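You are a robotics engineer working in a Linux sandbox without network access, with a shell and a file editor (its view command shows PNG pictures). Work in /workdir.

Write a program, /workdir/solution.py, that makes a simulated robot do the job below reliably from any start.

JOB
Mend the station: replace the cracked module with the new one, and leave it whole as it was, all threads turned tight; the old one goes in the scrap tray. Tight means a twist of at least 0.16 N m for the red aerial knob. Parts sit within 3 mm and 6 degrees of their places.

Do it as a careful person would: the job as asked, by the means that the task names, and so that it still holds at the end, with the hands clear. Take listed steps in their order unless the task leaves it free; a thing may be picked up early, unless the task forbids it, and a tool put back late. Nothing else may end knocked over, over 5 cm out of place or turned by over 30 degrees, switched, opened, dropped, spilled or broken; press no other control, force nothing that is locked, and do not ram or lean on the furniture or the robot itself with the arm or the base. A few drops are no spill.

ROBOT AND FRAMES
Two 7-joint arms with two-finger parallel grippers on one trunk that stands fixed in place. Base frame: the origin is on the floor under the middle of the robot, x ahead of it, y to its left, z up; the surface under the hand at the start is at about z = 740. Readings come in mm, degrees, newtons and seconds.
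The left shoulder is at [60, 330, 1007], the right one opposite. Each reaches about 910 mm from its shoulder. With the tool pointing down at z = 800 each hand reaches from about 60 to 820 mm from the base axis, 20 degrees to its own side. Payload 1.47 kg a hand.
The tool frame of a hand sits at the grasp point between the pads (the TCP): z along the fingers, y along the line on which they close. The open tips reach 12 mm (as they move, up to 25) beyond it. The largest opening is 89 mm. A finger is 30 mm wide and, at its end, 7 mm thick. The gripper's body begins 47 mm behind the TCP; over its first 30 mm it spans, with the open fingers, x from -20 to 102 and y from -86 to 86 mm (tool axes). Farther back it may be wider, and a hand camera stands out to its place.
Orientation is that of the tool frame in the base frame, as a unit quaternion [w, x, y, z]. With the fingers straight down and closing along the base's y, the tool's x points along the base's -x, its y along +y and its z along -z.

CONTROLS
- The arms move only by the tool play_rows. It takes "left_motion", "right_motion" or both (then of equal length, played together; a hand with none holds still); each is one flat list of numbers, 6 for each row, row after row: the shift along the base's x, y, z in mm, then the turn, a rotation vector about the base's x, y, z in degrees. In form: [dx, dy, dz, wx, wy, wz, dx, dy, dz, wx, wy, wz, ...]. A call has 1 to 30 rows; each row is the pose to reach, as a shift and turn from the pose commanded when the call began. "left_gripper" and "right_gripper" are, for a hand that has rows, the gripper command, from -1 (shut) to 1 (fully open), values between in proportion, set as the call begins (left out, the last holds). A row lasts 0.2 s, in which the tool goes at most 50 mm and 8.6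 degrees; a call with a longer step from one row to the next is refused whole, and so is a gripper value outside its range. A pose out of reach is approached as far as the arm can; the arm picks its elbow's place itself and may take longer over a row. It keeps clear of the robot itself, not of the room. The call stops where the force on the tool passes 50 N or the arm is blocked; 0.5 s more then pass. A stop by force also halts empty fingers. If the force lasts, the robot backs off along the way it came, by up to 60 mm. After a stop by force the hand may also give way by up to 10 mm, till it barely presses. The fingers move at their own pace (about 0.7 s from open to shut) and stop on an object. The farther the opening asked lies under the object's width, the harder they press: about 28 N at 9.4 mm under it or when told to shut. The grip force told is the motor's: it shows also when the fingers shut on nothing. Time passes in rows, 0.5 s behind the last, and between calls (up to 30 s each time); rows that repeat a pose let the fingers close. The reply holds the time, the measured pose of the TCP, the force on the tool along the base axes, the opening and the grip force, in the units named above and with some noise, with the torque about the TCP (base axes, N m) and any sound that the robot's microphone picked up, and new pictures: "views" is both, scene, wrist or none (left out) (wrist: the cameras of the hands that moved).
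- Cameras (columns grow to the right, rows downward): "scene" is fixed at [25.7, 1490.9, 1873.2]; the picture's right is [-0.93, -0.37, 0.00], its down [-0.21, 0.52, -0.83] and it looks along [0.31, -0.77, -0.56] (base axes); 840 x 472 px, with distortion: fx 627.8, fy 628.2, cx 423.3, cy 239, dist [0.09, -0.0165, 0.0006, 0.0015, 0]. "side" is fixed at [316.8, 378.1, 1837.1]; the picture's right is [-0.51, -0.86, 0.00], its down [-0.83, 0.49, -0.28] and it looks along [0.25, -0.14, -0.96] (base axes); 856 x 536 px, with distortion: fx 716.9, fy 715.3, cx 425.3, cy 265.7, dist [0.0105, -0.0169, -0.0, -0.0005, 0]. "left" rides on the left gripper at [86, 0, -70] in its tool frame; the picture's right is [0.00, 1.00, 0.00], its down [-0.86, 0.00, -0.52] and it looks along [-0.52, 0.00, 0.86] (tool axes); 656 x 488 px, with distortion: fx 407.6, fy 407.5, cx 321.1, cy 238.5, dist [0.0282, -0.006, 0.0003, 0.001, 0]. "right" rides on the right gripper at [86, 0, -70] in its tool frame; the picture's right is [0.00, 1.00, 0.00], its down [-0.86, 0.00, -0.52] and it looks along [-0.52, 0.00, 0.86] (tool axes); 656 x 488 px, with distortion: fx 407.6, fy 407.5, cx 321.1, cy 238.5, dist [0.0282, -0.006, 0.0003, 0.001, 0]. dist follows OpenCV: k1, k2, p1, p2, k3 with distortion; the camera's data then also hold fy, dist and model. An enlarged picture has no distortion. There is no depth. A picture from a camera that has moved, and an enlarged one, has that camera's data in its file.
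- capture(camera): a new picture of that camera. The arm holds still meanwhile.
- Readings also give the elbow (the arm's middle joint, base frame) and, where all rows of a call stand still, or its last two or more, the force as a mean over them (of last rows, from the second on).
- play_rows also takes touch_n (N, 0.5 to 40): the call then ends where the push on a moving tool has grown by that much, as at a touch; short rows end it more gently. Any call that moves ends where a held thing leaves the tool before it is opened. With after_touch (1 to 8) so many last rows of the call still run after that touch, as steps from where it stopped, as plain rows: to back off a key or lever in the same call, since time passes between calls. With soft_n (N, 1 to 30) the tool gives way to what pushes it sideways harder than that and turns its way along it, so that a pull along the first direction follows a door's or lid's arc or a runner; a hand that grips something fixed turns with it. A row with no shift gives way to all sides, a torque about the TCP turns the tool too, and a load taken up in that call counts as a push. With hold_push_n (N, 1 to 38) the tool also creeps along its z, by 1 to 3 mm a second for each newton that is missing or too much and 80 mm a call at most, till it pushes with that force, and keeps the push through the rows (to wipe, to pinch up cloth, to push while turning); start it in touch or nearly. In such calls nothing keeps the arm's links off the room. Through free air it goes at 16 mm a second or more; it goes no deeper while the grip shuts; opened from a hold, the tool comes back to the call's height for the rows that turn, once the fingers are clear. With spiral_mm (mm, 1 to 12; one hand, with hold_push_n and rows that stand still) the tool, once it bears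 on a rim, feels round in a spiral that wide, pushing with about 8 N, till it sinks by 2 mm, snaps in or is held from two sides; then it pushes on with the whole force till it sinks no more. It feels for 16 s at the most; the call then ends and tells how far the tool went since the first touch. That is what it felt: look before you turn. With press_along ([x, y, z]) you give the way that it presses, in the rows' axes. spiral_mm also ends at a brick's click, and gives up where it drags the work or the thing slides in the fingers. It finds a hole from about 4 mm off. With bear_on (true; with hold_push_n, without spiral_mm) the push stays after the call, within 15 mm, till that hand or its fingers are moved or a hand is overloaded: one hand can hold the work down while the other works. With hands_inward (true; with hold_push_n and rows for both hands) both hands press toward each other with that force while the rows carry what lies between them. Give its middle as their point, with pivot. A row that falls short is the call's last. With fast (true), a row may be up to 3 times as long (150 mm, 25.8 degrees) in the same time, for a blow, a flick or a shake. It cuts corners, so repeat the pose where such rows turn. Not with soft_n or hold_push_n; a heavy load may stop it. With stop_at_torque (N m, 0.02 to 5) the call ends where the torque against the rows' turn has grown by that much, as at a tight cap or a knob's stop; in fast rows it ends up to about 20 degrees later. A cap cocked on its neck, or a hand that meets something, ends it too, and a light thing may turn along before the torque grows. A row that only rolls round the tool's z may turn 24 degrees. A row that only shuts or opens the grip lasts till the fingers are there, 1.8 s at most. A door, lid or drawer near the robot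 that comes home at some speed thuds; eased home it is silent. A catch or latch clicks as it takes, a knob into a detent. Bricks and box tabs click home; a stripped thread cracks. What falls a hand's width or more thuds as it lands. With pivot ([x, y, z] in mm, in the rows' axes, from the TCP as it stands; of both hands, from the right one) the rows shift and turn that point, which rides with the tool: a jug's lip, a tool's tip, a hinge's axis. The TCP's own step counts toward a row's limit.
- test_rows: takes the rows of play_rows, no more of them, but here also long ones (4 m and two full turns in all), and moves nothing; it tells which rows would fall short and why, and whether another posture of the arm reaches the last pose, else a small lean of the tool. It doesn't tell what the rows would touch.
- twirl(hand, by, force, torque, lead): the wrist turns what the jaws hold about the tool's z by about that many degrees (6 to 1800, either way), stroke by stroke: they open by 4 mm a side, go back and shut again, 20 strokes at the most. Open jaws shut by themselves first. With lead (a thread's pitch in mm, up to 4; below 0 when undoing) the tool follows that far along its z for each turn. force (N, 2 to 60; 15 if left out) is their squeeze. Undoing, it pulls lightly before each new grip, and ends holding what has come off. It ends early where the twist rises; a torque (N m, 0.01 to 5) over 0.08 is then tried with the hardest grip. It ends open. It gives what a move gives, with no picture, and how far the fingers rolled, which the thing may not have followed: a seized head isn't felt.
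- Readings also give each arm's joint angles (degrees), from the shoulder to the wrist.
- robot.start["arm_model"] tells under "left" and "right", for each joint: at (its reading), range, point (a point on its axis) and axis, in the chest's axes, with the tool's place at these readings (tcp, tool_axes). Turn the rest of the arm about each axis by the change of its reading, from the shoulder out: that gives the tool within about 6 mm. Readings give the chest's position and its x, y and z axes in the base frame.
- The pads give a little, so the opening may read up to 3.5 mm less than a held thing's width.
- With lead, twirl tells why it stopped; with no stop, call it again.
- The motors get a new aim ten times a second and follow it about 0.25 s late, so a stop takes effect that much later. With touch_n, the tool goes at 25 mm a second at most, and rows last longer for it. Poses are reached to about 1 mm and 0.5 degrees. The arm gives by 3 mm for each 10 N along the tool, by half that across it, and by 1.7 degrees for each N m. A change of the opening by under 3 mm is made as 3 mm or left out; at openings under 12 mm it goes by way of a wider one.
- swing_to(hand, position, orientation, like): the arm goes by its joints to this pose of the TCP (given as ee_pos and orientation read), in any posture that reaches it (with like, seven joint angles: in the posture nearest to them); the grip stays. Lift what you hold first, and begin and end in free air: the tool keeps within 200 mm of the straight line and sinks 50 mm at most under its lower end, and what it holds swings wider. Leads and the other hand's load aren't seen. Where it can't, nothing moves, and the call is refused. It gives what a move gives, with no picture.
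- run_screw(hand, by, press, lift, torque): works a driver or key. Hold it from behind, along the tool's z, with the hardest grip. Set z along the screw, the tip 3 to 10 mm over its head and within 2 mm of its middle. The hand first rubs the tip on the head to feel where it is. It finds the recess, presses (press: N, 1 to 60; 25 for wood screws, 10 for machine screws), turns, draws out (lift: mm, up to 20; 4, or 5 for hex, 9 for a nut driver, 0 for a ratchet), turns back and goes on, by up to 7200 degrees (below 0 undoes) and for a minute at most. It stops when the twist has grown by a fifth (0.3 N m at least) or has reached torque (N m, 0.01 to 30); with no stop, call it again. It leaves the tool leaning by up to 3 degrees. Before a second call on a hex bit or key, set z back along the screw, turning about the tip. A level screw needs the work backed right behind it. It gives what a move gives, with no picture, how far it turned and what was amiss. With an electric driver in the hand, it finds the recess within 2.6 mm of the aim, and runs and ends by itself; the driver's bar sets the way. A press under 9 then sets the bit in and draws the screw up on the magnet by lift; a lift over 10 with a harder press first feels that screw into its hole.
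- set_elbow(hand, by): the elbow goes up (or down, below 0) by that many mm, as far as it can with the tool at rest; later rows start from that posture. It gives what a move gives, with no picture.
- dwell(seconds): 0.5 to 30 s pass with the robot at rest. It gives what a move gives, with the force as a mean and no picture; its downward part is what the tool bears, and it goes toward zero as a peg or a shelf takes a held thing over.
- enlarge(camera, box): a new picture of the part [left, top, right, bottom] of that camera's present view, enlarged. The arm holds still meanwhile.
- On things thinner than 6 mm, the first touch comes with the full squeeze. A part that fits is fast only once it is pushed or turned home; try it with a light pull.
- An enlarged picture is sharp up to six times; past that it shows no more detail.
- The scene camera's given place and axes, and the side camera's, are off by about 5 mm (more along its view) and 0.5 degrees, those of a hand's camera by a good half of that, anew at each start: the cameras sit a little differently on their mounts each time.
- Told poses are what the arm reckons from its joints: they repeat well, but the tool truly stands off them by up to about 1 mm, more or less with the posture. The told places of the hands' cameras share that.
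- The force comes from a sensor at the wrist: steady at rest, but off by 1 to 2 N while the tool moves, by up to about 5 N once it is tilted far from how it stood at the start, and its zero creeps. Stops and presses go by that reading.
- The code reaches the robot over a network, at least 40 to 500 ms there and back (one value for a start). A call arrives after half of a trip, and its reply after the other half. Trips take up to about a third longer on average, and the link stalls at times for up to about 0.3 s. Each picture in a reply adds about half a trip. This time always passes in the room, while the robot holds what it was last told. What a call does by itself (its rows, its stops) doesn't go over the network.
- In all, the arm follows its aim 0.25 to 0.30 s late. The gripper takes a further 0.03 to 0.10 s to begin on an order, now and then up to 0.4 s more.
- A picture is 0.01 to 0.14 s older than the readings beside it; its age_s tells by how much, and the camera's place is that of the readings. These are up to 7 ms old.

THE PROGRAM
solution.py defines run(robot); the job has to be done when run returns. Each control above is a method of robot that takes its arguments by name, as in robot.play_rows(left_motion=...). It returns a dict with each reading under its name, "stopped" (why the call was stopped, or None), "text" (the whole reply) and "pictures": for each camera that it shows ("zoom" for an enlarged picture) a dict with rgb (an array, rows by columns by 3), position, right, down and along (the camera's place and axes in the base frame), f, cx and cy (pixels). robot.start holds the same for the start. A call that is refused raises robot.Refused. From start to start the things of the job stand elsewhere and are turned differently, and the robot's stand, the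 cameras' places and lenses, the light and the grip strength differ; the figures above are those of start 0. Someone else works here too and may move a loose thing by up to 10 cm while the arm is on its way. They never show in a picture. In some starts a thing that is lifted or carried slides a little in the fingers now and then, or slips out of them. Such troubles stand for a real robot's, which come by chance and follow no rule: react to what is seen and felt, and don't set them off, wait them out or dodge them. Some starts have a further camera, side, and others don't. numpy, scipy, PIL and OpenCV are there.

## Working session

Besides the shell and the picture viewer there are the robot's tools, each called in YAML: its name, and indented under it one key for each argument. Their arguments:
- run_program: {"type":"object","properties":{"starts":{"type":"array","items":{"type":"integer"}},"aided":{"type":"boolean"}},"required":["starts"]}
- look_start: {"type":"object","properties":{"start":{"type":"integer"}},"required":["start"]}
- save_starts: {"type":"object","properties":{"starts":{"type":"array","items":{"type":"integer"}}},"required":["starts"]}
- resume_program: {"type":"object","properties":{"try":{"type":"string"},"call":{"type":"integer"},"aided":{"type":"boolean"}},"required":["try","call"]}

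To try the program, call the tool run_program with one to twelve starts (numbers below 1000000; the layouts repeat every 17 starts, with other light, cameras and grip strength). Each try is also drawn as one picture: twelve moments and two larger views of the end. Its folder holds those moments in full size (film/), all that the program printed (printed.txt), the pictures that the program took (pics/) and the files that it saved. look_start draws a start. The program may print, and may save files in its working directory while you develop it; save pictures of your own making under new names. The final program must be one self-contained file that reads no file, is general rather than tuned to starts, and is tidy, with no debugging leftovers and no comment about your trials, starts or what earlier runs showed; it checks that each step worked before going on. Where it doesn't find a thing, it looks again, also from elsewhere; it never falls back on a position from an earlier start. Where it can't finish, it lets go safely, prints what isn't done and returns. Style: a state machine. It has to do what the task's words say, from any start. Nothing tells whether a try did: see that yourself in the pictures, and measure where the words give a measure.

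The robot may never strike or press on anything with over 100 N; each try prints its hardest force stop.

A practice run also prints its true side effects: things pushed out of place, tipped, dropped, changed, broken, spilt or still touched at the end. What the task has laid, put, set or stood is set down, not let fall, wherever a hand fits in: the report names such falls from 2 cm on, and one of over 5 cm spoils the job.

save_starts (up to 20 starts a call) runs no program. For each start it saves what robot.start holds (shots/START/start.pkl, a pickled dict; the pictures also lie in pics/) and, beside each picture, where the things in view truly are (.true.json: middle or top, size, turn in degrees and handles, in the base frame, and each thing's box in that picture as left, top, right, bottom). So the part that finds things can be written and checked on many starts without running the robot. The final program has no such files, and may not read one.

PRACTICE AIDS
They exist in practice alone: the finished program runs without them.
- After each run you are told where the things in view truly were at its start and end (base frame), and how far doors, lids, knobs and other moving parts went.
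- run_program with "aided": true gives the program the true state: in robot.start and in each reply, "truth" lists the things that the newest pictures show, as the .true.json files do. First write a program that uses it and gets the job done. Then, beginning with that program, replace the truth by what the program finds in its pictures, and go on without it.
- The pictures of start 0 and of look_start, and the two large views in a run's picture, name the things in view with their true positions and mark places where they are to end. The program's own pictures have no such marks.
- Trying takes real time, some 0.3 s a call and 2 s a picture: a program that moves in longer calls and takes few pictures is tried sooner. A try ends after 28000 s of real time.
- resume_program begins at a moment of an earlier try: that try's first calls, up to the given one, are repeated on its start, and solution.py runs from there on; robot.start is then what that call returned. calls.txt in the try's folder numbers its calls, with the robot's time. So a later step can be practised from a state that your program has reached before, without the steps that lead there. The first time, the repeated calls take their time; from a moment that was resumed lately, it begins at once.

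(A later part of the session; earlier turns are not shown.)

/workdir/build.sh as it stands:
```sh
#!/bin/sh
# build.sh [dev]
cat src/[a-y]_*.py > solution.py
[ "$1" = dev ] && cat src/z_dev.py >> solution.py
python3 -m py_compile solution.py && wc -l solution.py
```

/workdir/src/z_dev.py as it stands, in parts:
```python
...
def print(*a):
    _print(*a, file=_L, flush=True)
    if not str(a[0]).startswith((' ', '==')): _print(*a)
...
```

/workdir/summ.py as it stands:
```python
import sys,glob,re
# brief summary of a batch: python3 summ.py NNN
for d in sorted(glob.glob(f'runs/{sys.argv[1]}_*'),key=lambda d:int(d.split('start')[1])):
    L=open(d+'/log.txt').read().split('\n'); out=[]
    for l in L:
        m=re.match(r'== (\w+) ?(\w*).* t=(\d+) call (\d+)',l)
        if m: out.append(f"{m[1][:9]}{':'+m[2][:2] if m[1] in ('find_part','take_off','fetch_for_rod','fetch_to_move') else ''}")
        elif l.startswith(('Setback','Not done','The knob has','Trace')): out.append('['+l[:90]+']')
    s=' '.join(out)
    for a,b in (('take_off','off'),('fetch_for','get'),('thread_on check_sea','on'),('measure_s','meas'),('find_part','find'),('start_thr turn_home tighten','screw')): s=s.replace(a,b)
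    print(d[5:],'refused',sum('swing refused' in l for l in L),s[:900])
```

run_program:
  starts: [306,307,308,309,310,311,312,313,314,315,316,317]
  aided: false

```text
start 306: the program ran to its end; ended at 844 s after 342 calls; force stops 0; side effects: none; picture: runs/050_start306/film.png
truly, at the start (base frame, mm): station stand middle [615.0, 272.0, 840.0], turned -93.0 degrees; engine module middle [615.0, 272.0, 795.0], turned -93.0 degrees; new module middle [461.0, 126.0, 768.0], turned -102.0 degrees; habitat ring middle [615.0, 272.0, 860.0], turned -93.0 degrees; crew module middle [615.0, 272.0, 889.0], turned -93.0 degrees; solar array middle [615.0, 272.0, 912.0], turned -93.0 degrees; red aerial knob middle [615.0, 272.0, 938.0], turned -93.0 degrees; cracked module middle [615.0, 272.0, 826.0], turned -93.0 degrees; scrap tray top [569.0, -28.0, 752.0], turned -89.0 degrees
truly, at the end (base frame, mm): station stand middle [615.0, 272.0, 840.0], turned -93.0 degrees; engine module middle [616.0, 272.0, 795.0], turned -93.0 degrees; new module middle [616.0, 272.0, 826.0], turned -102.0 degrees; habitat ring middle [616.0, 272.0, 859.0], turned -93.0 degrees; crew module middle [616.0, 272.0, 889.0], turned -93.0 degrees; solar array middle [616.0, 272.0, 912.0], turned -93.0 degrees; red aerial knob middle [615.0, 272.0, 938.0], turned -56.0 degrees; cracked module middle [569.0, -29.0, 772.0], turned -93.0 degrees; scrap tray top [569.0, -28.0, 752.0], turned -89.0 degrees
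The knob is turned to 0.27 N m
The station is mended

start 307: the program ran to its end; ended at 840 s after 342 calls; force stops 0; side effects: none; picture: runs/050_start307/film.png
truly, at the start (base frame, mm): station stand middle [561.0, 235.0, 840.0], turned -134.0 degrees; engine module middle [561.0, 235.0, 795.0], turned -134.0 degrees; new module middle [567.0, -20.0, 768.0], turned 91.0 degrees; habitat ring middle [561.0, 235.0, 859.0], turned -134.0 degrees; crew module middle [561.0, 235.0, 889.0], turned -134.0 degrees; solar array middle [561.0, 235.0, 912.0], turned -134.0 degrees; red aerial knob middle [561.0, 235.0, 938.0], turned -134.0 degrees; cracked module middle [561.0, 235.0, 826.0], turned -134.0 degrees; scrap tray top [566.0, -143.0, 752.0], turned -91.0 degrees
truly, at the end (base frame, mm): station stand middle [562.0, 235.0, 840.0], turned -134.0 degrees; engine module middle [562.0, 235.0, 795.0], turned -134.0 degrees; new module middle [562.0, 235.0, 826.0], turned 91.0 degrees; habitat ring middle [562.0, 235.0, 859.0], turned -134.0 degrees; crew module middle [562.0, 235.0, 889.0], turned -134.0 degrees; solar array middle [562.0, 235.0, 912.0], turned -134.0 degrees; red aerial knob middle [562.0, 235.0, 938.0], turned 63.0 degrees; cracked module middle [567.0, -143.0, 772.0], turned 121.0 degrees; scrap tray top [567.0, -143.0, 752.0], turned -91.0 degrees
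The knob is turned to 0.27 N m
The station is mended

start 308: the program ran to its end; ended at 1133 s after 569 calls; force stops 0; side effects: none; picture: runs/050_start308/film.png
truly, at the start (base frame, mm): station stand middle [550.0, 320.0, 840.0], turned -67.0 degrees; engine module middle [550.0, 320.0, 795.0], turned -67.0 degrees; new module middle [379.0, 34.0, 760.0], turned -33.0 degrees; habitat ring middle [550.0, 320.0, 859.0], turned -67.0 degrees; crew module middle [550.0, 320.0, 889.0], turned -67.0 degrees; solar array middle [550.0, 320.0, 912.0], turned -67.0 degrees; red aerial knob middle [550.0, 320.0, 938.0], turned -67.0 degrees; cracked module middle [550.0, 320.0, 826.0], turned -67.0 degrees; scrap tray top [571.0, -12.0, 752.0], turned -88.0 degrees; scrap tray middle [571.0, -12.0, 761.0], turned -88.0 degrees
truly, at the end (base frame, mm): station stand middle [551.0, 320.0, 840.0], turned -67.0 degrees; engine module middle [551.0, 320.0, 795.0], turned -67.0 degrees; new module middle [551.0, 320.0, 826.0], turned -35.0 degrees; habitat ring middle [551.0, 320.0, 859.0], turned -67.0 degrees; crew module middle [551.0, 320.0, 889.0], turned -67.0 degrees; solar array middle [551.0, 320.0, 912.0], turned -67.0 degrees; red aerial knob middle [551.0, 320.0, 938.0], turned 43.0 degrees; cracked module middle [571.0, -13.0, 772.0], turned -67.0 degrees; scrap tray top [571.0, -12.0, 752.0], turned -88.0 degrees
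The knob is turned to 0.27 N m
The station is mended

start 309: the program ran to its end; ended at 893 s after 338 calls; force stops 0; side effects: none; picture: runs/050_start309/film.png
truly, at the start (base frame, mm): station stand middle [606.0, 121.0, 840.0], turned -67.0 degrees; engine module middle [606.0, 121.0, 795.0], turned -67.0 degrees; new module middle [477.0, -34.0, 765.0], turned 28.0 degrees; habitat ring middle [606.0, 121.0, 859.0], turned -67.0 degrees; crew module middle [606.0, 121.0, 889.0], turned -67.0 degrees; solar array middle [606.0, 121.0, 912.0], turned -67.0 degrees; red aerial knob middle [606.0, 121.0, 938.0], turned -67.0 degrees; cracked module middle [606.0, 121.0, 826.0], turned -67.0 degrees; scrap tray top [621.0, -122.0, 752.0], turned -87.0 degrees
truly, at the end (base frame, mm): station stand middle [606.0, 121.0, 840.0], turned -67.0 degrees; engine module middle [606.0, 121.0, 795.0], turned -67.0 degrees; new module middle [606.0, 121.0, 826.0], turned 27.0 degrees; habitat ring middle [606.0, 121.0, 859.0], turned -68.0 degrees; crew module middle [606.0, 121.0, 889.0], turned -69.0 degrees; solar array middle [606.0, 121.0, 912.0], turned -68.0 degrees; red aerial knob middle [606.0, 121.0, 938.0], turned -8.0 degrees; cracked module middle [622.0, -122.0, 772.0], turned -66.0 degrees; scrap tray top [621.0, -122.0, 752.0], turned -87.0 degrees
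The knob is turned to 0.27 N m
The station is mended

start 310: the program ran to its end; ended at 796 s after 360 calls; force stops 0; side effects: none; picture: runs/050_start310/film.png
truly, at the start (base frame, mm): station stand middle [592.0, 94.0, 840.0], turned -68.0 degrees; engine module middle [592.0, 94.0, 795.0], turned -68.0 degrees; new module middle [527.0, -53.0, 768.0], turned 99.0 degrees; habitat ring middle [592.0, 94.0, 860.0], turned -68.0 degrees; crew module middle [592.0, 94.0, 889.0], turned -68.0 degrees; solar array middle [592.0, 94.0, 912.0], turned -68.0 degrees; red aerial knob middle [592.0, 94.0, 938.0], turned -68.0 degrees; cracked module middle [592.0, 94.0, 826.0], turned -68.0 degrees; scrap tray top [551.0, -171.0, 752.0], turned -90.0 degrees
truly, at the end (base frame, mm): station stand middle [592.0, 94.0, 840.0], turned -68.0 degrees; engine module middle [592.0, 94.0, 795.0], turned -68.0 degrees; new module middle [592.0, 94.0, 826.0], turned 114.0 degrees; habitat ring middle [592.0, 94.0, 859.0], turned -69.0 degrees; crew module middle [592.0, 94.0, 889.0], turned -69.0 degrees; solar array middle [592.0, 94.0, 912.0], turned -69.0 degrees; red aerial knob middle [592.0, 94.0, 938.0], turned 27.0 degrees; cracked module middle [552.0, -174.0, 772.0], turned -68.0 degrees; scrap tray top [551.0, -171.0, 752.0], turned -90.0 degrees
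The knob is turned to 0.27 N m
The station is mended

start 311: the program ran to its end; ended at 833 s after 342 calls; force stops 0; side effects: none; picture: runs/050_start311/film.png
truly, at the start (base frame, mm): station stand middle [640.0, 268.0, 840.0], turned -46.0 degrees; engine module middle [640.0, 268.0, 795.0], turned -46.0 degrees; new module middle [504.0, 55.0, 768.0], turned 141.0 degrees; habitat ring middle [640.0, 268.0, 859.0], turned -46.0 degrees; crew module middle [640.0, 268.0, 889.0], turned -46.0 degrees; solar array middle [640.0, 268.0, 912.0], turned -46.0 degrees; red aerial knob middle [640.0, 268.0, 938.0], turned -46.0 degrees; cracked module middle [640.0, 268.0, 826.0], turned -46.0 degrees; scrap tray top [609.0, -111.0, 752.0], turned -92.0 degrees; scrap tray middle [609.0, -111.0, 761.0], turned -92.0 degrees
truly, at the end (base frame, mm): station stand middle [641.0, 268.0, 840.0], turned -46.0 degrees; engine module middle [641.0, 268.0, 795.0], turned -46.0 degrees; new module middle [641.0, 269.0, 826.0], turned 141.0 degrees; habitat ring middle [641.0, 268.0, 859.0], turned -46.0 degrees; crew module middle [641.0, 268.0, 889.0], turned -47.0 degrees; solar array middle [641.0, 269.0, 912.0], turned -47.0 degrees; red aerial knob middle [641.0, 268.0, 938.0], turned 63.0 degrees; cracked module middle [609.0, -109.0, 772.0], turned -45.0 degrees; scrap tray top [609.0, -111.0, 752.0], turned -92.0 degrees
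The knob is turned to 0.27 N m
The station is mended

start 312: the program ran to its end; ended at 839 s after 343 calls; force stops 0; side effects: none; picture: runs/050_start312/film.png
truly, at the start (base frame, mm): station stand middle [563.0, 133.0, 840.0], turned -47.0 degrees; engine module middle [563.0, 133.0, 795.0], turned -47.0 degrees; new module middle [608.0, -1.0, 768.0], turned 78.0 degrees; habitat ring middle [563.0, 133.0, 859.0], turned -47.0 degrees; crew module middle [563.0, 133.0, 889.0], turned -47.0 degrees; solar array middle [563.0, 133.0, 912.0], turned -47.0 degrees; red aerial knob middle [563.0, 133.0, 938.0], turned -47.0 degrees; cracked module middle [563.0, 133.0, 826.0], turned -47.0 degrees; scrap tray top [621.0, -181.0, 752.0], turned -88.0 degrees
truly, at the end (base frame, mm): station stand middle [563.0, 133.0, 840.0], turned -47.0 degrees; engine module middle [563.0, 133.0, 795.0], turned -47.0 degrees; new module middle [563.0, 133.0, 826.0], turned 77.0 degrees; habitat ring middle [563.0, 133.0, 859.0], turned -47.0 degrees; crew module middle [563.0, 133.0, 889.0], turned -47.0 degrees; solar array middle [563.0, 133.0, 912.0], turned -47.0 degrees; red aerial knob middle [563.0, 133.0, 938.0], turned 157.0 degrees; cracked module middle [624.0, -185.0, 772.0], turned -46.0 degrees; scrap tray top [621.0, -181.0, 752.0], turned -88.0 degrees
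The knob is turned to 0.27 N m
The station is mended

start 313: the program ran to its end; ended at 832 s after 381 calls; force stops 0; side effects: none; picture: runs/050_start313/film.png
truly, at the start (base frame, mm): station stand middle [705.0, 106.0, 840.0], turned -106.0 degrees; engine module middle [705.0, 106.0, 795.0], turned -106.0 degrees; new module middle [606.0, -136.0, 768.0], turned -14.0 degrees; habitat ring middle [705.0, 106.0, 859.0], turned -106.0 degrees; crew module middle [705.0, 106.0, 889.0], turned -106.0 degrees; solar array middle [705.0, 106.0, 912.0], turned -106.0 degrees; red aerial knob middle [705.0, 106.0, 938.0], turned -106.0 degrees; cracked module middle [705.0, 106.0, 826.0], turned -106.0 degrees; scrap tray top [716.0, -242.0, 752.0], turned -87.0 degrees
truly, at the end (base frame, mm): station stand middle [705.0, 107.0, 840.0], turned -106.0 degrees; engine module middle [705.0, 107.0, 795.0], turned -106.0 degrees; new module middle [706.0, 107.0, 826.0], turned -18.0 degrees; habitat ring middle [705.0, 108.0, 859.0], turned -106.0 degrees; crew module middle [706.0, 108.0, 889.0], turned -117.0 degrees; solar array middle [706.0, 108.0, 912.0], turned -106.0 degrees; red aerial knob middle [705.0, 107.0, 938.0], turned -164.0 degrees; cracked module middle [717.0, -242.0, 772.0], turned -99.0 degrees; scrap tray top [716.0, -242.0, 752.0], turned -87.0 degrees
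The knob is turned to 0.27 N m
The station is mended

start 314: the program ran to its end; ended at 748 s after 339 calls; force stops 0; side effects: none; picture: runs/050_start314/film.png
truly, at the start (base frame, mm): station stand middle [568.0, 275.0, 840.0], turned -36.0 degrees; engine module middle [568.0, 275.0, 795.0], turned -36.0 degrees; new module middle [550.0, 113.0, 768.0], turned 134.0 degrees; habitat ring middle [568.0, 275.0, 860.0], turned -36.0 degrees; crew module middle [568.0, 275.0, 889.0], turned -36.0 degrees; solar array middle [568.0, 275.0, 912.0], turned -36.0 degrees; red aerial knob middle [568.0, 275.0, 938.0], turned -36.0 degrees; cracked module middle [568.0, 275.0, 826.0], turned -36.0 degrees; scrap tray top [575.0, -46.0, 752.0], turned -88.0 degrees
truly, at the end (base frame, mm): station stand middle [568.0, 276.0, 840.0], turned -35.0 degrees; new module middle [568.0, 276.0, 826.0], turned 136.0 degrees; habitat ring middle [568.0, 276.0, 859.0], turned -35.0 degrees; crew module middle [568.0, 276.0, 889.0], turned -36.0 degrees; solar array middle [568.0, 276.0, 912.0], turned -36.0 degrees; red aerial knob middle [568.0, 276.0, 938.0], turned 97.0 degrees; cracked module middle [580.0, -43.0, 772.0], turned -36.0 degrees; scrap tray top [575.0, -46.0, 752.0], turned -88.0 degrees
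The knob is turned to 0.27 N m
The station is mended

start 315: the program ran to its end; ended at 837 s after 345 calls; force stops 0; side effects: none; picture: runs/050_start315/film.png
truly, at the start (base frame, mm): station stand middle [709.0, 210.0, 840.0], turned -60.0 degrees; engine module middle [709.0, 210.0, 795.0], turned -60.0 degrees; new module middle [491.0, 62.0, 760.0], turned 45.0 degrees; habitat ring middle [709.0, 210.0, 860.0], turned -60.0 degrees; crew module middle [709.0, 210.0, 889.0], turned -60.0 degrees; solar array middle [709.0, 210.0, 912.0], turned -60.0 degrees; red aerial knob middle [709.0, 210.0, 938.0], turned -60.0 degrees; cracked module middle [709.0, 210.0, 826.0], turned -60.0 degrees; scrap tray top [634.0, -82.0, 752.0], turned -94.0 degrees; scrap tray middle [634.0, -82.0, 761.0], turned -94.0 degrees
truly, at the end (base frame, mm): station stand middle [709.0, 210.0, 840.0], turned -60.0 degrees; engine module middle [708.0, 210.0, 795.0], turned -60.0 degrees; new module middle [709.0, 210.0, 826.0], turned 45.0 degrees; habitat ring middle [709.0, 210.0, 859.0], turned -60.0 degrees; crew module middle [709.0, 210.0, 889.0], turned -60.0 degrees; solar array middle [709.0, 210.0, 912.0], turned -60.0 degrees; red aerial knob middle [709.0, 210.0, 938.0], turned 104.0 degrees; cracked module middle [635.0, -83.0, 772.0], turned -61.0 degrees; scrap tray top [634.0, -82.0, 752.0], turned -94.0 degrees
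The knob is turned to 0.27 N m
The station is mended

start 316: the program ran to its end; ended at 837 s after 385 calls; force stops 0; side effects: none; picture: runs/050_start316/film.png
truly, at the start (base frame, mm): station stand middle [575.0, 126.0, 840.0], turned -81.0 degrees; engine module middle [575.0, 126.0, 795.0], turned -81.0 degrees; new module middle [435.0, -146.0, 765.0], turned 51.0 degrees; habitat ring middle [575.0, 126.0, 860.0], turned -81.0 degrees; crew module middle [575.0, 126.0, 889.0], turned -81.0 degrees; solar array middle [575.0, 126.0, 912.0], turned -81.0 degrees; red aerial knob middle [575.0, 126.0, 938.0], turned -81.0 degrees; cracked module middle [575.0, 126.0, 826.0], turned -81.0 degrees; scrap tray top [424.0, -11.0, 750.0], turned 75.0 degrees; scrap tray middle [423.0, -11.0, 759.0], turned 75.0 degrees
truly, at the end (base frame, mm): station stand middle [574.0, 125.0, 840.0], turned -83.0 degrees; engine module middle [574.0, 125.0, 795.0], turned -82.0 degrees; new module middle [575.0, 125.0, 826.0], turned 44.0 degrees; habitat ring middle [574.0, 125.0, 859.0], turned -83.0 degrees; crew module middle [575.0, 125.0, 889.0], turned -78.0 degrees; solar array middle [575.0, 125.0, 912.0], turned -83.0 degrees; red aerial knob middle [574.0, 125.0, 938.0], turned 67.0 degrees; cracked module middle [427.0, -16.0, 770.0], turned -81.0 degrees; scrap tray top [424.0, -11.0, 750.0], turned 75.0 degrees
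The knob is turned to 0.27 N m
The station is mended

start 317: the program ran to its end; ended at 868 s after 351 calls; force stops 0; side effects: none; picture: runs/050_start317/film.png
truly, at the start (base frame, mm): station stand middle [610.0, 131.0, 840.0], turned -125.0 degrees; engine module middle [610.0, 131.0, 795.0], turned -125.0 degrees; new module middle [469.0, -138.0, 764.0], turned -69.0 degrees; habitat ring middle [610.0, 131.0, 859.0], turned -125.0 degrees; crew module middle [610.0, 131.0, 889.0], turned -125.0 degrees; solar array middle [610.0, 131.0, 912.0], turned -125.0 degrees; red aerial knob middle [610.0, 131.0, 938.0], turned -125.0 degrees; cracked module middle [610.0, 131.0, 826.0], turned -125.0 degrees; scrap tray top [604.0, -123.0, 752.0], turned 120.0 degrees
truly, at the end (base frame, mm): station stand middle [610.0, 131.0, 840.0], turned -125.0 degrees; engine module middle [611.0, 131.0, 795.0], turned -125.0 degrees; new module middle [611.0, 131.0, 826.0], turned -69.0 degrees; habitat ring middle [611.0, 131.0, 859.0], turned -125.0 degrees; crew module middle [611.0, 131.0, 889.0], turned -125.0 degrees; solar array middle [611.0, 131.0, 912.0], turned -125.0 degrees; red aerial knob middle [610.0, 131.0, 938.0], turned 56.0 degrees; cracked module middle [604.0, -122.0, 772.0], turned -125.0 degrees; scrap tray top [604.0, -123.0, 752.0], turned 120.0 degrees
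Setback in fetch_for_rod: the aerial knob is not where it was
The knob is turned to 0.27 N m
The station is mended
```

```bash
cd /workdir; ls runs/050_start308; head -c 600 runs/050_start308/calls.txt; echo; echo ...; sed -n 300,304p runs/050_start308/calls.txt | cut -c1-260
```

```text
calls.txt
film
film.png
pics
printed.txt
solution.py
1 9.9 s swing_to
2 12.2 s swing_to
3 13.2 s play_rows
4 15.5 s swing_to
5 16.5 s play_rows
6 16.7 s capture
7 24.5 s play_rows
8 25.6 s swing_to
9 26.7 s play_rows
10 26.9 s capture
11 29.8 s play_rows
12 32.5 s swing_to
13 33.5 s play_rows
14 33.8 s capture
15 36.9 s play_rows
16 39.5 s swing_to
17 40.7 s play_rows
18 40.9 s capture
19 43.8 s play_rows
20 46.4 s swing_to
21 47.5 s play_rows
22 47.8 s capture
23 66.1 s play_rows
24 67.8 s swing_to
25 69.5 s play_rows
26 69.7 s capture
27 72.7 s play_rows
28 74.8 s swing_to
29 76.3 s play_rows
30 76.5 s capture
31 80.7 s play_rows
32 83.1 s swi
...
300 615.3 s play_rows
301 615.4 s capture
302 617.5 s play_rows
303 620.8 s play_rows
304 622.1 s play_rows
```

View /workdir/runs/050_start308/film.png

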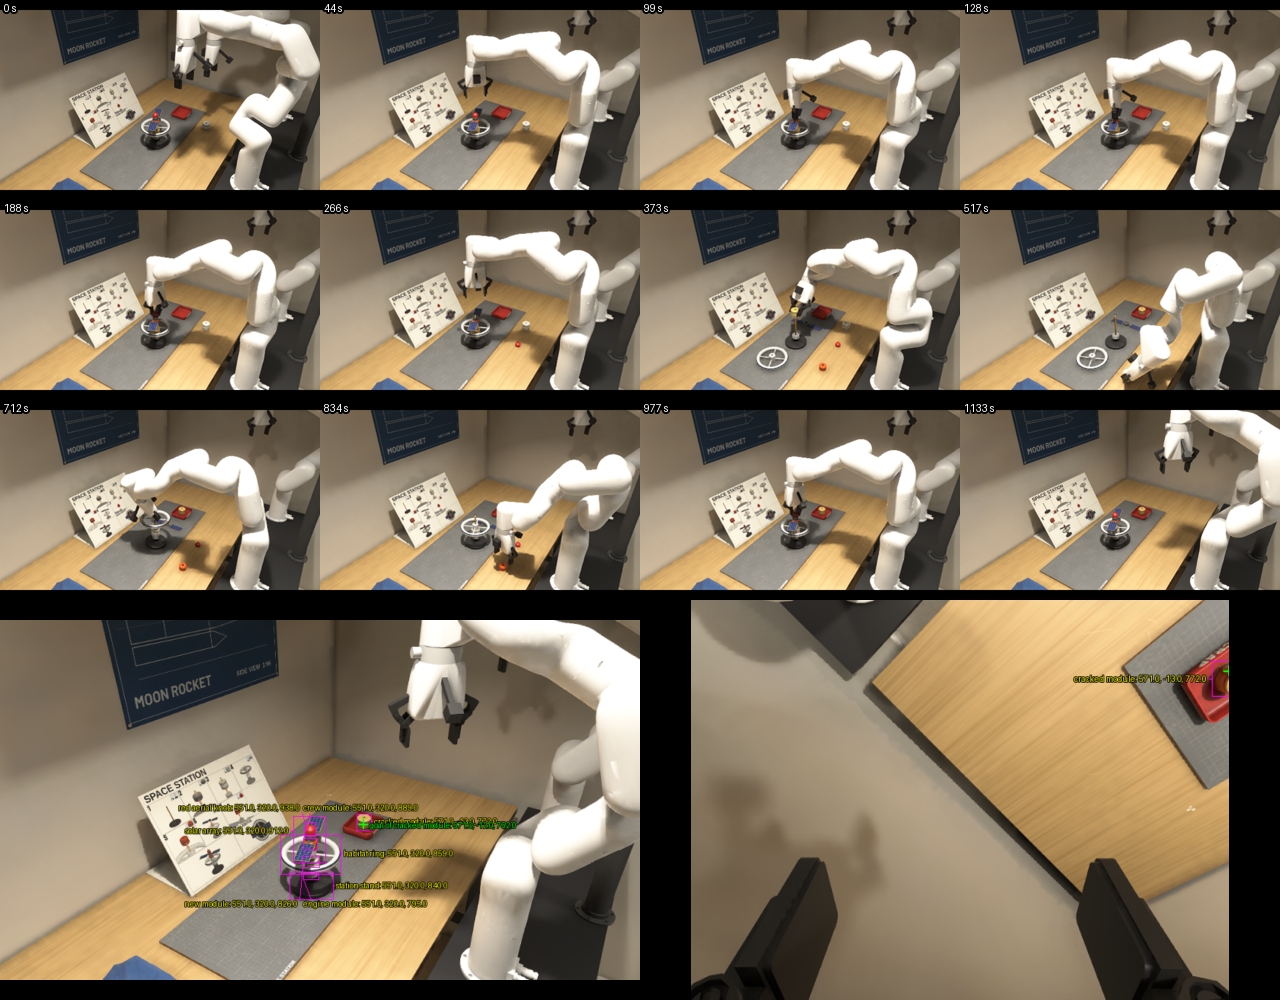

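```bash
cd /workdir && ./build.sh dev; ls runs/050_start308/pics | tr '\n' ' ' | sed 's/_left.json//g; s/[0-9]*_left.png//g' | cut -c1-700
```

```text
1849 solution.py
000  000_right.json 000_right.png 000_scene.json 000_scene.png 000_side.json 000_side.png 008  013  018  023  028  033  038  043  105  115  119  124  128  133  138  147  156  165  173  182  191  201  210  213  220  229  240  251  260  264  268  273  277  281  284  293  303  307  310  317  326  335  346  354  358  363  367  371  375  378  385  394  403  414  418  421  427  437  446  455  464  468  472  476  480  485  488  494  504  508  512  518  528  532  535  542  595  599  603  608  612  616  620  
```

run_program:
  starts: [308,317]
  aided: true

```text
start 308: the program ran to its end; ended at 1118 s after 564 calls; force stops 0; side effects: none; picture: runs/051_start308/film.png
truly, at the start (base frame, mm): station stand middle [550.0, 320.0, 840.0], turned -67.0 degrees; engine module middle [550.0, 320.0, 795.0], turned -67.0 degrees; new module middle [379.0, 34.0, 760.0], turned -33.0 degrees; habitat ring middle [550.0, 320.0, 859.0], turned -67.0 degrees; crew module middle [550.0, 320.0, 889.0], turned -67.0 degrees; solar array middle [550.0, 320.0, 912.0], turned -67.0 degrees; red aerial knob middle [550.0, 320.0, 938.0], turned -67.0 degrees; cracked module middle [550.0, 320.0, 826.0], turned -67.0 degrees; scrap tray top [571.0, -12.0, 752.0], turned -88.0 degrees; scrap tray middle [571.0, -12.0, 761.0], turned -88.0 degrees
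truly, at the end (base frame, mm): station stand middle [551.0, 319.0, 840.0], turned -67.0 degrees; engine module middle [551.0, 319.0, 795.0], turned -66.0 degrees; new module middle [551.0, 319.0, 826.0], turned -35.0 degrees; habitat ring middle [551.0, 320.0, 859.0], turned -67.0 degrees; crew module middle [551.0, 319.0, 889.0], turned -69.0 degrees; solar array middle [551.0, 319.0, 912.0], turned -67.0 degrees; red aerial knob middle [551.0, 319.0, 938.0], turned 29.0 degrees; cracked module middle [571.0, -14.0, 772.0], turned -66.0 degrees; scrap tray top [571.0, -12.0, 752.0], turned -88.0 degrees
The knob is turned to 0.27 N m
The station is mended
END robot time 1117.5 real 1081.2945303916931 calls 562

start 317: the program ran to its end; ended at 820 s after 345 calls; force stops 0; side effects: none; picture: runs/051_start317/film.png
truly, at the start (base frame, mm): station stand middle [610.0, 131.0, 840.0], turned -125.0 degrees; engine module middle [610.0, 131.0, 795.0], turned -125.0 degrees; new module middle [469.0, -138.0, 764.0], turned -69.0 degrees; habitat ring middle [610.0, 131.0, 859.0], turned -125.0 degrees; crew module middle [610.0, 131.0, 889.0], turned -125.0 degrees; solar array middle [610.0, 131.0, 912.0], turned -125.0 degrees; red aerial knob middle [610.0, 131.0, 938.0], turned -125.0 degrees; cracked module middle [610.0, 131.0, 826.0], turned -125.0 degrees; scrap tray top [604.0, -123.0, 752.0], turned 120.0 degrees
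truly, at the end (base frame, mm): station stand middle [610.0, 131.0, 840.0], turned -125.0 degrees; engine module middle [610.0, 131.0, 795.0], turned -125.0 degrees; new module middle [610.0, 131.0, 826.0], turned -69.0 degrees; habitat ring middle [611.0, 131.0, 859.0], turned -125.0 degrees; crew module middle [611.0, 131.0, 889.0], turned -125.0 degrees; solar array middle [610.0, 131.0, 912.0], turned -125.0 degrees; red aerial knob middle [610.0, 131.0, 938.0], turned 19.0 degrees; cracked module middle [607.0, -121.0, 772.0], turned -124.0 degrees; scrap tray top [604.0, -123.0, 752.0], turned 120.0 degrees
The knob is turned to 0.27 N m
The station is mended
END robot time 820.0 real 803.7433047294617 calls 345
```

```bash
cd /workdir && python3 summ.py 051 | cut -c1-900; awk '/^== fetch_for_rod new/{f=1} f' runs/051_start308/log.txt | grep -E "^==|fit |view" | cut -c1-150 | head -44
```

```text
051_start308 refused 2 survey meas find:sc find:ne unscrew park meas off:so park off:cr park off:ha park off:cr scrap get:ne thread_on park meas get:ne on get:ha on get:cr thread_on park meas get:cr on get:so thread_on park meas get:so on get:ae thread_on screw meas inspect retire
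051_start317 refused 0 survey meas find:sc find:ne unscrew park meas off:so park off:cr park off:ha park off:cr scrap get:ne on get:ha on get:cr on get:so on get:ae thread_on screw meas inspect retire
== fetch_for_rod new module t=386 call 171
  view 25 (call 175) crack modul [571, -14, 772, -66, 0]
    fit v25 new1 q0.87 p1.0 @379.5 32.4 740.9 y-0.0 l0.1 mv 0.2 0.3 0.9 r -0.0 -0.1 -0.0 | T 0.5 -1.6 0.9 y33.0 l0
    fit v25 new1 q0.88 p1.0 @379.6 32.3 741.0 y0.0 l0.2 mv 0.2 0.2 1.0 r -0.2 0.0 0.0 | T 0.5 -1.7 1.0 y33.0 l0
  view 26 (call 178) 
    fit v26 new1 q0.88 p1.0 @379.5 32.2 740.5 y-0.0 l0.0 mv -0.0 -0.2 0.5 r -0.0 0.0 -0.0 | T 0.5 -1.8 0.5 y33.0 l0
    fit v26 new1 q0.88 p1.0 @379.5 32.1 740.5 y-0.0 l0.2 mv -0.0 -0.2 0.5 r -0.2 0.2 0.0 | T 0.6 -1.8 0.5 y33.0 l0
== thread_on new module t=403 call 180
  view 27 (call 184) new modul [551, 319, 978, -33, 0]
    fit v27 new1 q0.92 p1.0 @551.6 317.5 958.8 y-0.0 l0.5 mv -0.7 -0.8 -0.6 r 0.1 0.4 -0.0 | T 0.7 -1.4 0.8 y33.0 l0
    fit v27 stand2 q0.90 p0.0 @552.3 318.7 748.0 y0.0 l0.0 mv 1.8 0.8 0.0 r 0.0 0.0 0.0 | T 2.3 -0.3 0.5 y66.0 l0
  view 28 (call 193) 
    fit v28 new1 q0.91 p1.0 @552.3 318.5 958.3 y-0.1 l0.2 mv -0.1 -0.5 -0.1 r 0.1 -0.2 0.0 | T 1.2 -1.5 1.3 y32.9 l0
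    fit v28 stand2 q0.87 p0.0 @552.5 318.6 748.0 y0.0 l0.0 mv 0.2 -0.1 0.0 r 0.0 0.0 0.0 | T 2.5 -0.4 0.5 y66.0 l0
  view 29 (call 202) new modul [551, 321, 977, -33, 0]
    fit v29 new1 q0.90 p1.0 @552.6 319.7 958.0 y0.0 l0.2 mv -0.2 0.4 -0.1 r -0.0 0.0 -0.0 | T 1.5 -1.3 1.0 y33.0 l0
    fit v29 stand2 q0.87 p0.0 @552.8 318.8 748.0 y0.0 l0.0 mv 0.5 0.1 0.0 r 0.0 0.0 0.0 | T 2.8 -0.2 0.5 y66.0 l0
== park new module t=437 call 207
  view 30 (call 212) new modul [364, 491, 814, -78, 0]; blue t-shi [637, 840, 771, -89, 0]
    fit v30 new1 q0.93 p1.0 @365.4 489.0 794.3 y-45.0 l0.0 mv -0.1 -0.9 0.7 r 0.1 -0.0 -0.0 | T 1.3 -2.0 0.3 y33.0 l0
== measure_station new module t=454 call 216
  view 31 (call 220) new modul [363, 492, 760, -78, 0]
    fit v31 stand2 q0.75 p0.9 @550.8 317.8 748.9 y-0.0 l0.1 mv 0.6 -0.9 0.9 r 0.1 -0.1 -0.0 | T 0.7 -1.3 1.4 y66.0 l0
    fit v31 stand2 q0.75 p0.9 @550.8 317.8 749.0 y-0.0 l0.1 mv 0.0 0.0 0.0 r 0.0 -0.0 -0.0 | T 0.7 -1.3 1.5 y66.0 l0
  view 32 (call 224) 
    fit v32 stand2 q0.78 p0.9 @550.9 317.8 748.8 y-0.0 l0.1 mv 0.2 -0.0 -0.2 r 0.0 -0.0 -0.0 | T 0.8 -1.3 1.3 y66.0 l0
  view 33 (call 228) 
    fit v33 stand2 q0.78 p0.9 @550.8 318.0 748.7 y-0.0 l0.1 mv 0.1 0.1 -0.2 r 0.1 0.0 0.0 | T 0.8 -1.2 1.2 y66.0 l0
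  view 34 (call 232) 
    fit v34 stand2 q0.80 p0.9 @551.4 317.5 749.6 y-0.0 l0.2 mv 0.6 -0.3 0.6 r 0.1 -0.0 0.0 | T 1.2 -1.8 2.1 y66.0 l0
  view 35 (call 236) 
    fit v35 stand2 q0.81 p0.9 @550.9 317.9 748.8 y-0.0 l0.2 mv 0.1 0.1 -0.2 r 0.0 -0.1 0.0 | T 0.6 -1.2 1.3 y66.0 l0
== fetch_for_rod new module t=484 call 236
  view 36 (call 240) 
    fit v36 new1 q0.79 p1.0 @365.9 490.1 740.1 y-45.0 l0.0 mv 1.4 0.3 0.1 r 0.0 -0.0 0.0 | T 2.9 -1.9 0.1 y33.0 l0
    fit v36 new1 q0.79 p1.0 @365.9 490.2 740.1 y-45.0 l0.2 mv 1.4 0.4 0.1 r 0.2 -0.1 0.0 | T 2.9 -1.9 0.1 y33.0 l0
  view 37 (call 243) 
    fit v37 new1 q0.87 p1.0 @366.3 490.2 739.8 y-45.0 l0.1 mv 0.4 0.1 -0.2 r 0.1 0.0 -0.0 | T 3.3 -1.8 -0.2 y33.0 l0
    fit v37 new1 q0.87 p1.0 @366.3 490.3 739.7 y-45.0 l0.2 mv 0.4 0.2 -0.3 r 0.1 0.2 -0.0 | T 3.4 -1.8 -0.3 y33.0 l0
== thread_on new module t=506 call 245
  view 38 (call 250) new modul [548, 317, 977, -34, 0]
    fit v38 new1 q0.94 p1.0 @550.1 316.4 957.3 y0.0 l0.7 mv 1.6 -0.6 -0.5 r -0.2 0.7 0.0 | T 2.3 -0.5 0.3 y34.0 l0
    fit v38 stand2 q0.88 p0.0 @552.2 318.8 748.0 y0.0 l0.0 mv 1.4 1.1 0.0 r 0.0 0.0 0.0 | T 2.2 -0.2 0.5 y66.0 l0
== check_seat new module t=531 call 256
```

```bash
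cd /workdir && grep -n "def check_grip" -A22 src/h_job.py; sed -n 1,166p src/e_fitting.py | grep -n "def fit_near" -A62
```

```text
287:    def check_grip(self, view):
288-        """Measure how the part sits in the fingers; False if that can't be seen."""
289-        hand, fits = self.hand, []
290-        for shift, lean in ((9, 15), (16, 40)):
291-            doubt = shift, 2.5, shift, 3, lean, 10 if hand.part.period else 0
292-            fits.append(fit_near(view, alone(hand.part), hand.load, doubt, axes=hand.pose.R))
293-            if fits[-1].quality >= SURE_FIT:
294-                break
295-        pose, quality = max(fits, key=lambda fit: fit.quality)
296-        if hand.part is KNOB and pose.lean < 4.5:       # it is too small to show so slight a lean
297-            pose = Pose(pose.outer(KNOB.hold * UP) - KNOB.hold * UP, hand.load.R)
298-        if quality >= GOOD_FIT:
299-            hand.grip = hand.pose.inverse() @ pose
300-        return quality >= GOOD_FIT
301-
302-    # Taking things up
303-
304-    def still_there(self, part):
305-        """Look again at a loose part; False if it has moved by more than a little."""
306-        expected, pose = self.table.loose[part], self.recognise(self.hand.look(), part, self.table.loose[part])
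307-        if not pose:
308-            self.unsure.add(part)
309-            raise Setback(f"the {part.name} is not where it was")
124:def fit_near(view, body, guess, doubt, others=(), axes=np.eye(3)):
125-    """The best fit of a body within the doubt round the guess."""
126-    doubt, random = np.array(doubt, float), np.random.default_rng(0)
127-    plain = refine(view, body, guess, doubt, others, axes)
128-    starts = [anneal(view, body, guess, doubt, others, axes, random) for _ in range(3)]
129-    best = max((refine(view, body, start, doubt, others, axes) for start in starts), key=lambda fit: fit.quality)
130-    return best if best.quality > plain.quality + 0.015 else plain
131-
132-
133-def best_turn(views, part, pose, others):
134-    """The pose of a part, turned about its own axis by as little as lays its limbs best on those in the views."""
135-    limbs = alone(replace(part, shapes=[]))
136-    others = [*others, *((shape, pose) for shape in part.shapes)]
137-
138-    def score(view, turned):
139-        points, tangents = visible_edges(view, limbs, turned, others, most=400)
140-        edges = view.edge_scores(points, tangents, points[None], 2.0)[0] if len(points) >= 8 else 0.0
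141-        return edges * len(points) * (0.2 + paint_share(view, limbs, turned)[0] if part.hue else 1)
142-
143-    turns = [pose @ ORIGIN.turned(angle) for angle in np.arange(-part.period / 2, part.period / 2, 2.5)]
144-    return max(turns, key=lambda turned: sum(score(view, turned) for view in views))
145-
146-
147-def calibrate(sightings, body, mount):
148-    """The camera's mount and the body's place that agree best with its fits, given as (view, pose)."""
149-    seen = []
150-    for view, pose in sightings:
151-        points, tangents = visible_edges(view, body, pose, most=300)
152-        seen.append((view, pose.inner(points), view.project(points), view.normals(points, tangents)))
153-    start = Pose([*np.mean([pose.p[:2] for view, pose in sightings], 0), BOARD_Z])
154-
155-    def residuals(x):
156-        misfits = [x / [3, 3, 3, 0.3, 0.3, 0.3, 20, 20, 0.2, 0.5]]
157-        for view, own, pixels, normals in seen:
158-            view.camera = view.told @ Pose(x[:3], turn(x[3:6]))
159-            misses = view.project(start.shifted(x[6:9]).turned(x[9]).outer(own)) - pixels
160-            misfits.append(0.3 * np.sum(misses * normals, 1))
161-        return np.concatenate(misfits)
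162-
163-    x = least_squares(residuals, np.r_[mount.p, turn_vector(mount.R), np.zeros(4)]).x
164-    residuals(x)
165-    return Pose(x[:3], turn(x[3:6])), start.shifted(x[6:9])
166-
```

```bash
cd /workdir && grep -n "CAL" runs/051_start308/log.txt; awk '/^== thread_on new/{f=1} f' runs/051_start308/log.txt | head -24 | cut -c1-150 | sed 's/ J\[[^]]*\]//'; echo; awk '/^== thread_on crew/{f=1} f' runs/051_start308/log.txt | head -25 | cut -c1-150 | sed 's/ J\[[^]]*\]//'
```

```text
35:  CAL [ 1.4  -0.62  0.3 ] [-0.29  0.2   0.11] [550.31 318.28 748.  ]
147:  CAL [ 1.49 -0.48  0.34] [-0.3  0.2  0.1] [550.54 317.87 748.  ]
327:  CAL [ 1.28 -0.45  1.37] [-0.22  0.23  0.11] [550.79 317.74 748.01]
487:  CAL [1.35 0.04 0.34] [-0.18  0.21  0.11] [551.09 318.18 748.  ]
628:  CAL [ 1.43 -0.12  0.21] [-0.22  0.21  0.11] [551.3  318.08 748.  ]
780:  CAL [ 1.32 -0.43  0.25] [-0.25  0.22  0.11] [551.4  318.09 748.  ]
== thread_on new module t=403 call 180
  #181 l6  @373.2 29.5 1054.5 e -0.4 0.6 -0.5 h30 s229 w46.0 P -0.4 0.4 -0.4 T-0.01  
  #182 swing l @[ 544  314 1055] m0.6 w46.0  
  #183 l2  @545.1 314.7 991.6 e 0.4 0.2 -0.1 h30 s309 w46.0 P -0.4 0.3 0.4 T-0.01  
  view 27 (call 184) new modul [551, 319, 978, -33, 0]
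    fit v27 new1 q0.92 p1.0 @551.6 317.5 958.8 y-0.0 l0.5 mv -0.7 -0.8 -0.6 r 0.1 0.4 -0.0 | T 0.7 -1.4 0.8 y33.0 l0
    fit v27 stand2 q0.90 p0.0 @552.3 318.7 748.0 y0.0 l0.0 mv 1.8 0.8 0.0 r 0.0 0.0 0.0 | T 2.3 -0.3 0.5 y66.0 l0
  #185 l1  @545.4 315.3 977.9 e -0.3 -0.4 0.1 h30 s315 w46.0 P 0.2 -0.2 -0.4 T0.01  
  #186 l30 touch4.0 @545.3 315.9 964.4 e -0.4 0.2 105.0 h30 s321 w46.0 P -0.2 -0.4 -0.6 T0.01 TOUCH 
  #187 l30 touch4.0 @545.5 315.7 964.5 e 0.2 -0.2 117.1 h30 s321 w46.0 P -0.1 -0.5 -0.6 T0.03 TOUCH 
  #188 l30 touch4.0 @545.1 315.4 964.0 e -0.4 -0.3 116.6 h30 s321 w46.0 P 0.1 -0.1 -1.0 T0.01 TOUCH 
  #189 l4 touch4.0 @545.4 315.6 978.9 e 0.3 0.2 1.1 h30 s316 w46.0 P 0.0 -0.3 -0.9 T0.01  
  #190 l2  @545.4 315.9 1055.5 e 0.3 0.5 0.5 h30 s277 w46.0 P 0.6 -0.4 -0.5 T0.04  
  #191 swing l @[ 545  316 1055] m0.7 w46.0  
  #192 l2  @545.3 316.0 990.9 e -0.4 0.3 0.1 h30 s311 w46.0 P 0.1 -0.4 -0.6 T0.03  
  view 28 (call 193) 
    fit v28 new1 q0.91 p1.0 @552.3 318.5 958.3 y-0.1 l0.2 mv -0.1 -0.5 -0.1 r 0.1 -0.2 0.0 | T 1.2 -1.5 1.3 y32.9 l0
    fit v28 stand2 q0.87 p0.0 @552.5 318.6 748.0 y0.0 l0.0 mv 0.2 -0.1 0.0 r 0.0 0.0 0.0 | T 2.5 -0.4 0.5 y66.0 l0
  #194 l1  @545.6 316.5 977.6 e 0.1 0.3 -0.1 h30 s316 w46.0 P -0.1 -0.2 -0.5 T0.03  
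  #195 l30 touch4.0 @545.4 315.7 964.6 e -0.1 -0.5 105.3 h30 s321 w46.0 P -0.2 0.2 0.4 T0.0 TOUCH 
  #196 l30 touch4.0 @545.7 315.8 965.0 e 0.3 0.1 117.7 h30 s321 w46.0 P -0.1 0.0 0.2 T0.01 TOUCH 
  #197 l30 touch4.0 @545.7 315.9 965.0 e 0.0 0.1 117.6 h30 s321 w46.0 P -0.3 0.0 0.3 T0.0 TOUCH 
  #198 l4 touch4.0 @545.4 316.7 977.2 e -0.3 0.8 -0.4 h30 s316 w46.0 P 0.0 0.1 0.1 T0.01  
  #199 l2  @545.3 316.0 1055.0 e -0.4 0.1 0.0 h30 s278 w46.0 P 0.3 -0.2 -0.5 T0.05  

== thread_on crew module t=596 call 290
  #291 l6  @334.7 400.3 1054.7 e -0.3 0.2 -0.3 h-180 s290 w35.6 P 0.4 0.0 -0.5 T-0.01  
  #292 swing l @[ 550  318 1055] m1.0 w35.6  
  #293 l2  @549.9 318.8 986.0 e 0.3 0.3 0.2 h-180 s179 w35.6 P -0.1 0.3 0.0 T-0.01  
  view 46 (call 294) crew modul [550, 319, 971, -67, 0]
    fit v46 crew1 q0.88 p1.0 @549.7 317.1 957.8 y0.0 l0.4 mv -0.4 1.7 0.4 r 0.3 0.1 0.0 | T -0.3 -2.0 -0.2 y67.0 l0
    fit v46 stand4 q0.63 p1.0 @551.2 317.9 748.0 y0.0 l0.0 mv 1.4 -0.6 0.0 r 0.0 0.0 0.0 | T 1.2 -1.1 0.5 y66.0 l0
  #295 l1  @551.8 319.8 973.2 e 0.3 0.0 -0.0 h-180 s184 w35.6 P 0.2 0.1 -0.2 T-0.02  
  #296 l20 touch4.0 @551.6 319.9 958.9 e 0.1 0.1 61.7 h-180 s190 w35.6 P 0.0 -0.3 0.2 T-0.01 TOUCH 
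  #297 l16 touch4.0 @551.7 319.9 959.1 e 0.1 0.0 61.9 h-180 s190 w35.6 P 0.3 -0.1 -0.1 T-0.01 TOUCH 
  #298 l16 touch4.0 @551.6 319.9 959.0 e -0.1 0.0 61.8 h-180 s190 w35.6 P 0.2 -0.1 -0.1 T0.0 TOUCH 
  #299 l4 touch4.0 @551.4 320.0 973.3 e -0.2 0.1 0.1 h-180 s184 w35.6 P 0.5 -0.1 -0.3 T-0.01  
  #300 l3  @551.1 319.7 1054.3 e -0.5 -0.2 -0.7 h-180 s142 w35.6 P 0.4 0.1 -0.7 T-0.01  
  #301 swing l @[ 551  319 1054] m0.5 w35.6  
  #302 l2  @551.8 319.6 986.7 e 0.3 -0.2 0.5 h-180 s178 w35.6 P 0.4 0.0 0.3 T-0.01  
  view 47 (call 303) crew modul [552, 320, 971, -67, 0]
    fit v47 crew1 q0.87 p0.9 @551.3 317.9 957.8 y-0.0 l0.2 mv -0.3 -0.2 0.6 r -0.1 -0.1 0.0 | T -0.7 -2.1 -0.2 y67.0 l0
    fit v47 stand4 q0.68 p1.0 @551.0 317.9 748.0 y0.0 l0.0 mv -0.2 -0.0 0.0 r 0.0 0.0 0.0 | T 1.0 -1.1 0.5 y66.0 l0
  #304 l1  @551.7 319.7 974.4 e -0.0 0.2 0.5 h-180 s183 w35.6 P -0.4 -0.2 -0.4 T-0.01  
  #305 l20 touch4.0 @551.8 319.5 959.1 e 0.1 -0.0 61.2 h-180 s190 w35.6 P -0.5 0.0 0.1 T-0.01 TOUCH 
  #306 l16 touch4.0 @551.7 319.5 959.1 e -0.1 0.0 61.2 h-180 s190 w35.6 P -0.4 0.1 0.0 T-0.01 TOUCH 
  #307 l16 touch4.0 @551.7 319.5 959.0 e 0.0 0.0 61.1 h-180 s190 w35.6 P -0.6 0.2 -0.1 T-0.01 TOUCH 
  #308 l4 touch4.0 @552.0 319.8 973.5 e 0.3 0.3 -0.4 h-180 s183 w35.6 P -0.2 -0.1 -0.5 T-0.01  
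  #309 l3  @552.0 319.3 1054.0 e 0.3 -0.2 -1.0 h-180 s141 w35.6 P 0.0 -0.1 -0.9 T-0.01  
  #310 swing l @[ 552  319 1055] m0.9 w35.6  
```

```bash
cd /workdir && cat > retry.py <<'E'
import glob,re,sys,collections
# how many attempts each thread_on took
tot=collections.Counter(); 
for f in sorted(sum((glob.glob(f'runs/{p}_*/log.txt') for p in sys.argv[1:]),[])):
    out=[]; cur=None
    for l in open(f):
        if l.startswith('=='):
            if cur: out.append(f"{cur[0][:2]}{cur[1]}{'P' if l.startswith('== park') else ''}"); tot[cur[1],l.startswith('== park')]+=1
            cur=[l.split()[2],0] if l.startswith('== thread_on') else None
        elif cur and l.startswith('  view'): cur[1]+=1
    if any(o[2:]!='1' for o in out): print(f[5:-8],' '.join(out))
print(dict(tot))
E
python3 retry.py 040 041 042 044 047 048 049 051
```

```text
042_start202 ne1 ha1 cr1 so2 ae1
042_start211 ne1 ha2 cr1 so1 ae1
044_start204 ne1 ha1 cr3P cr1 so2 ae1
044_start217 ne1 ha2 cr1 so1 ae1
044_start219 ne1 ha1 cr1 so3 ae1
047_start213 ne1 ha3 cr3P cr1 so1 ae1
047_start223 ne1 ha1 cr1 so2 ae1
047_start224 ne1 ha1 cr1 so3 ae1
047_start227 ne1 ha2 cr1 so1 ae1
048_start233 ne1 ha1 cr1 so2 ae1
051_start308 ne3P ne1 ha1 cr3P cr2 so3P so2 ae1
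051_start317 ne2 ha1 cr1 so1 ae1
{(1, False): 199, (2, False): 10, (3, True): 5, (3, False): 3}
```

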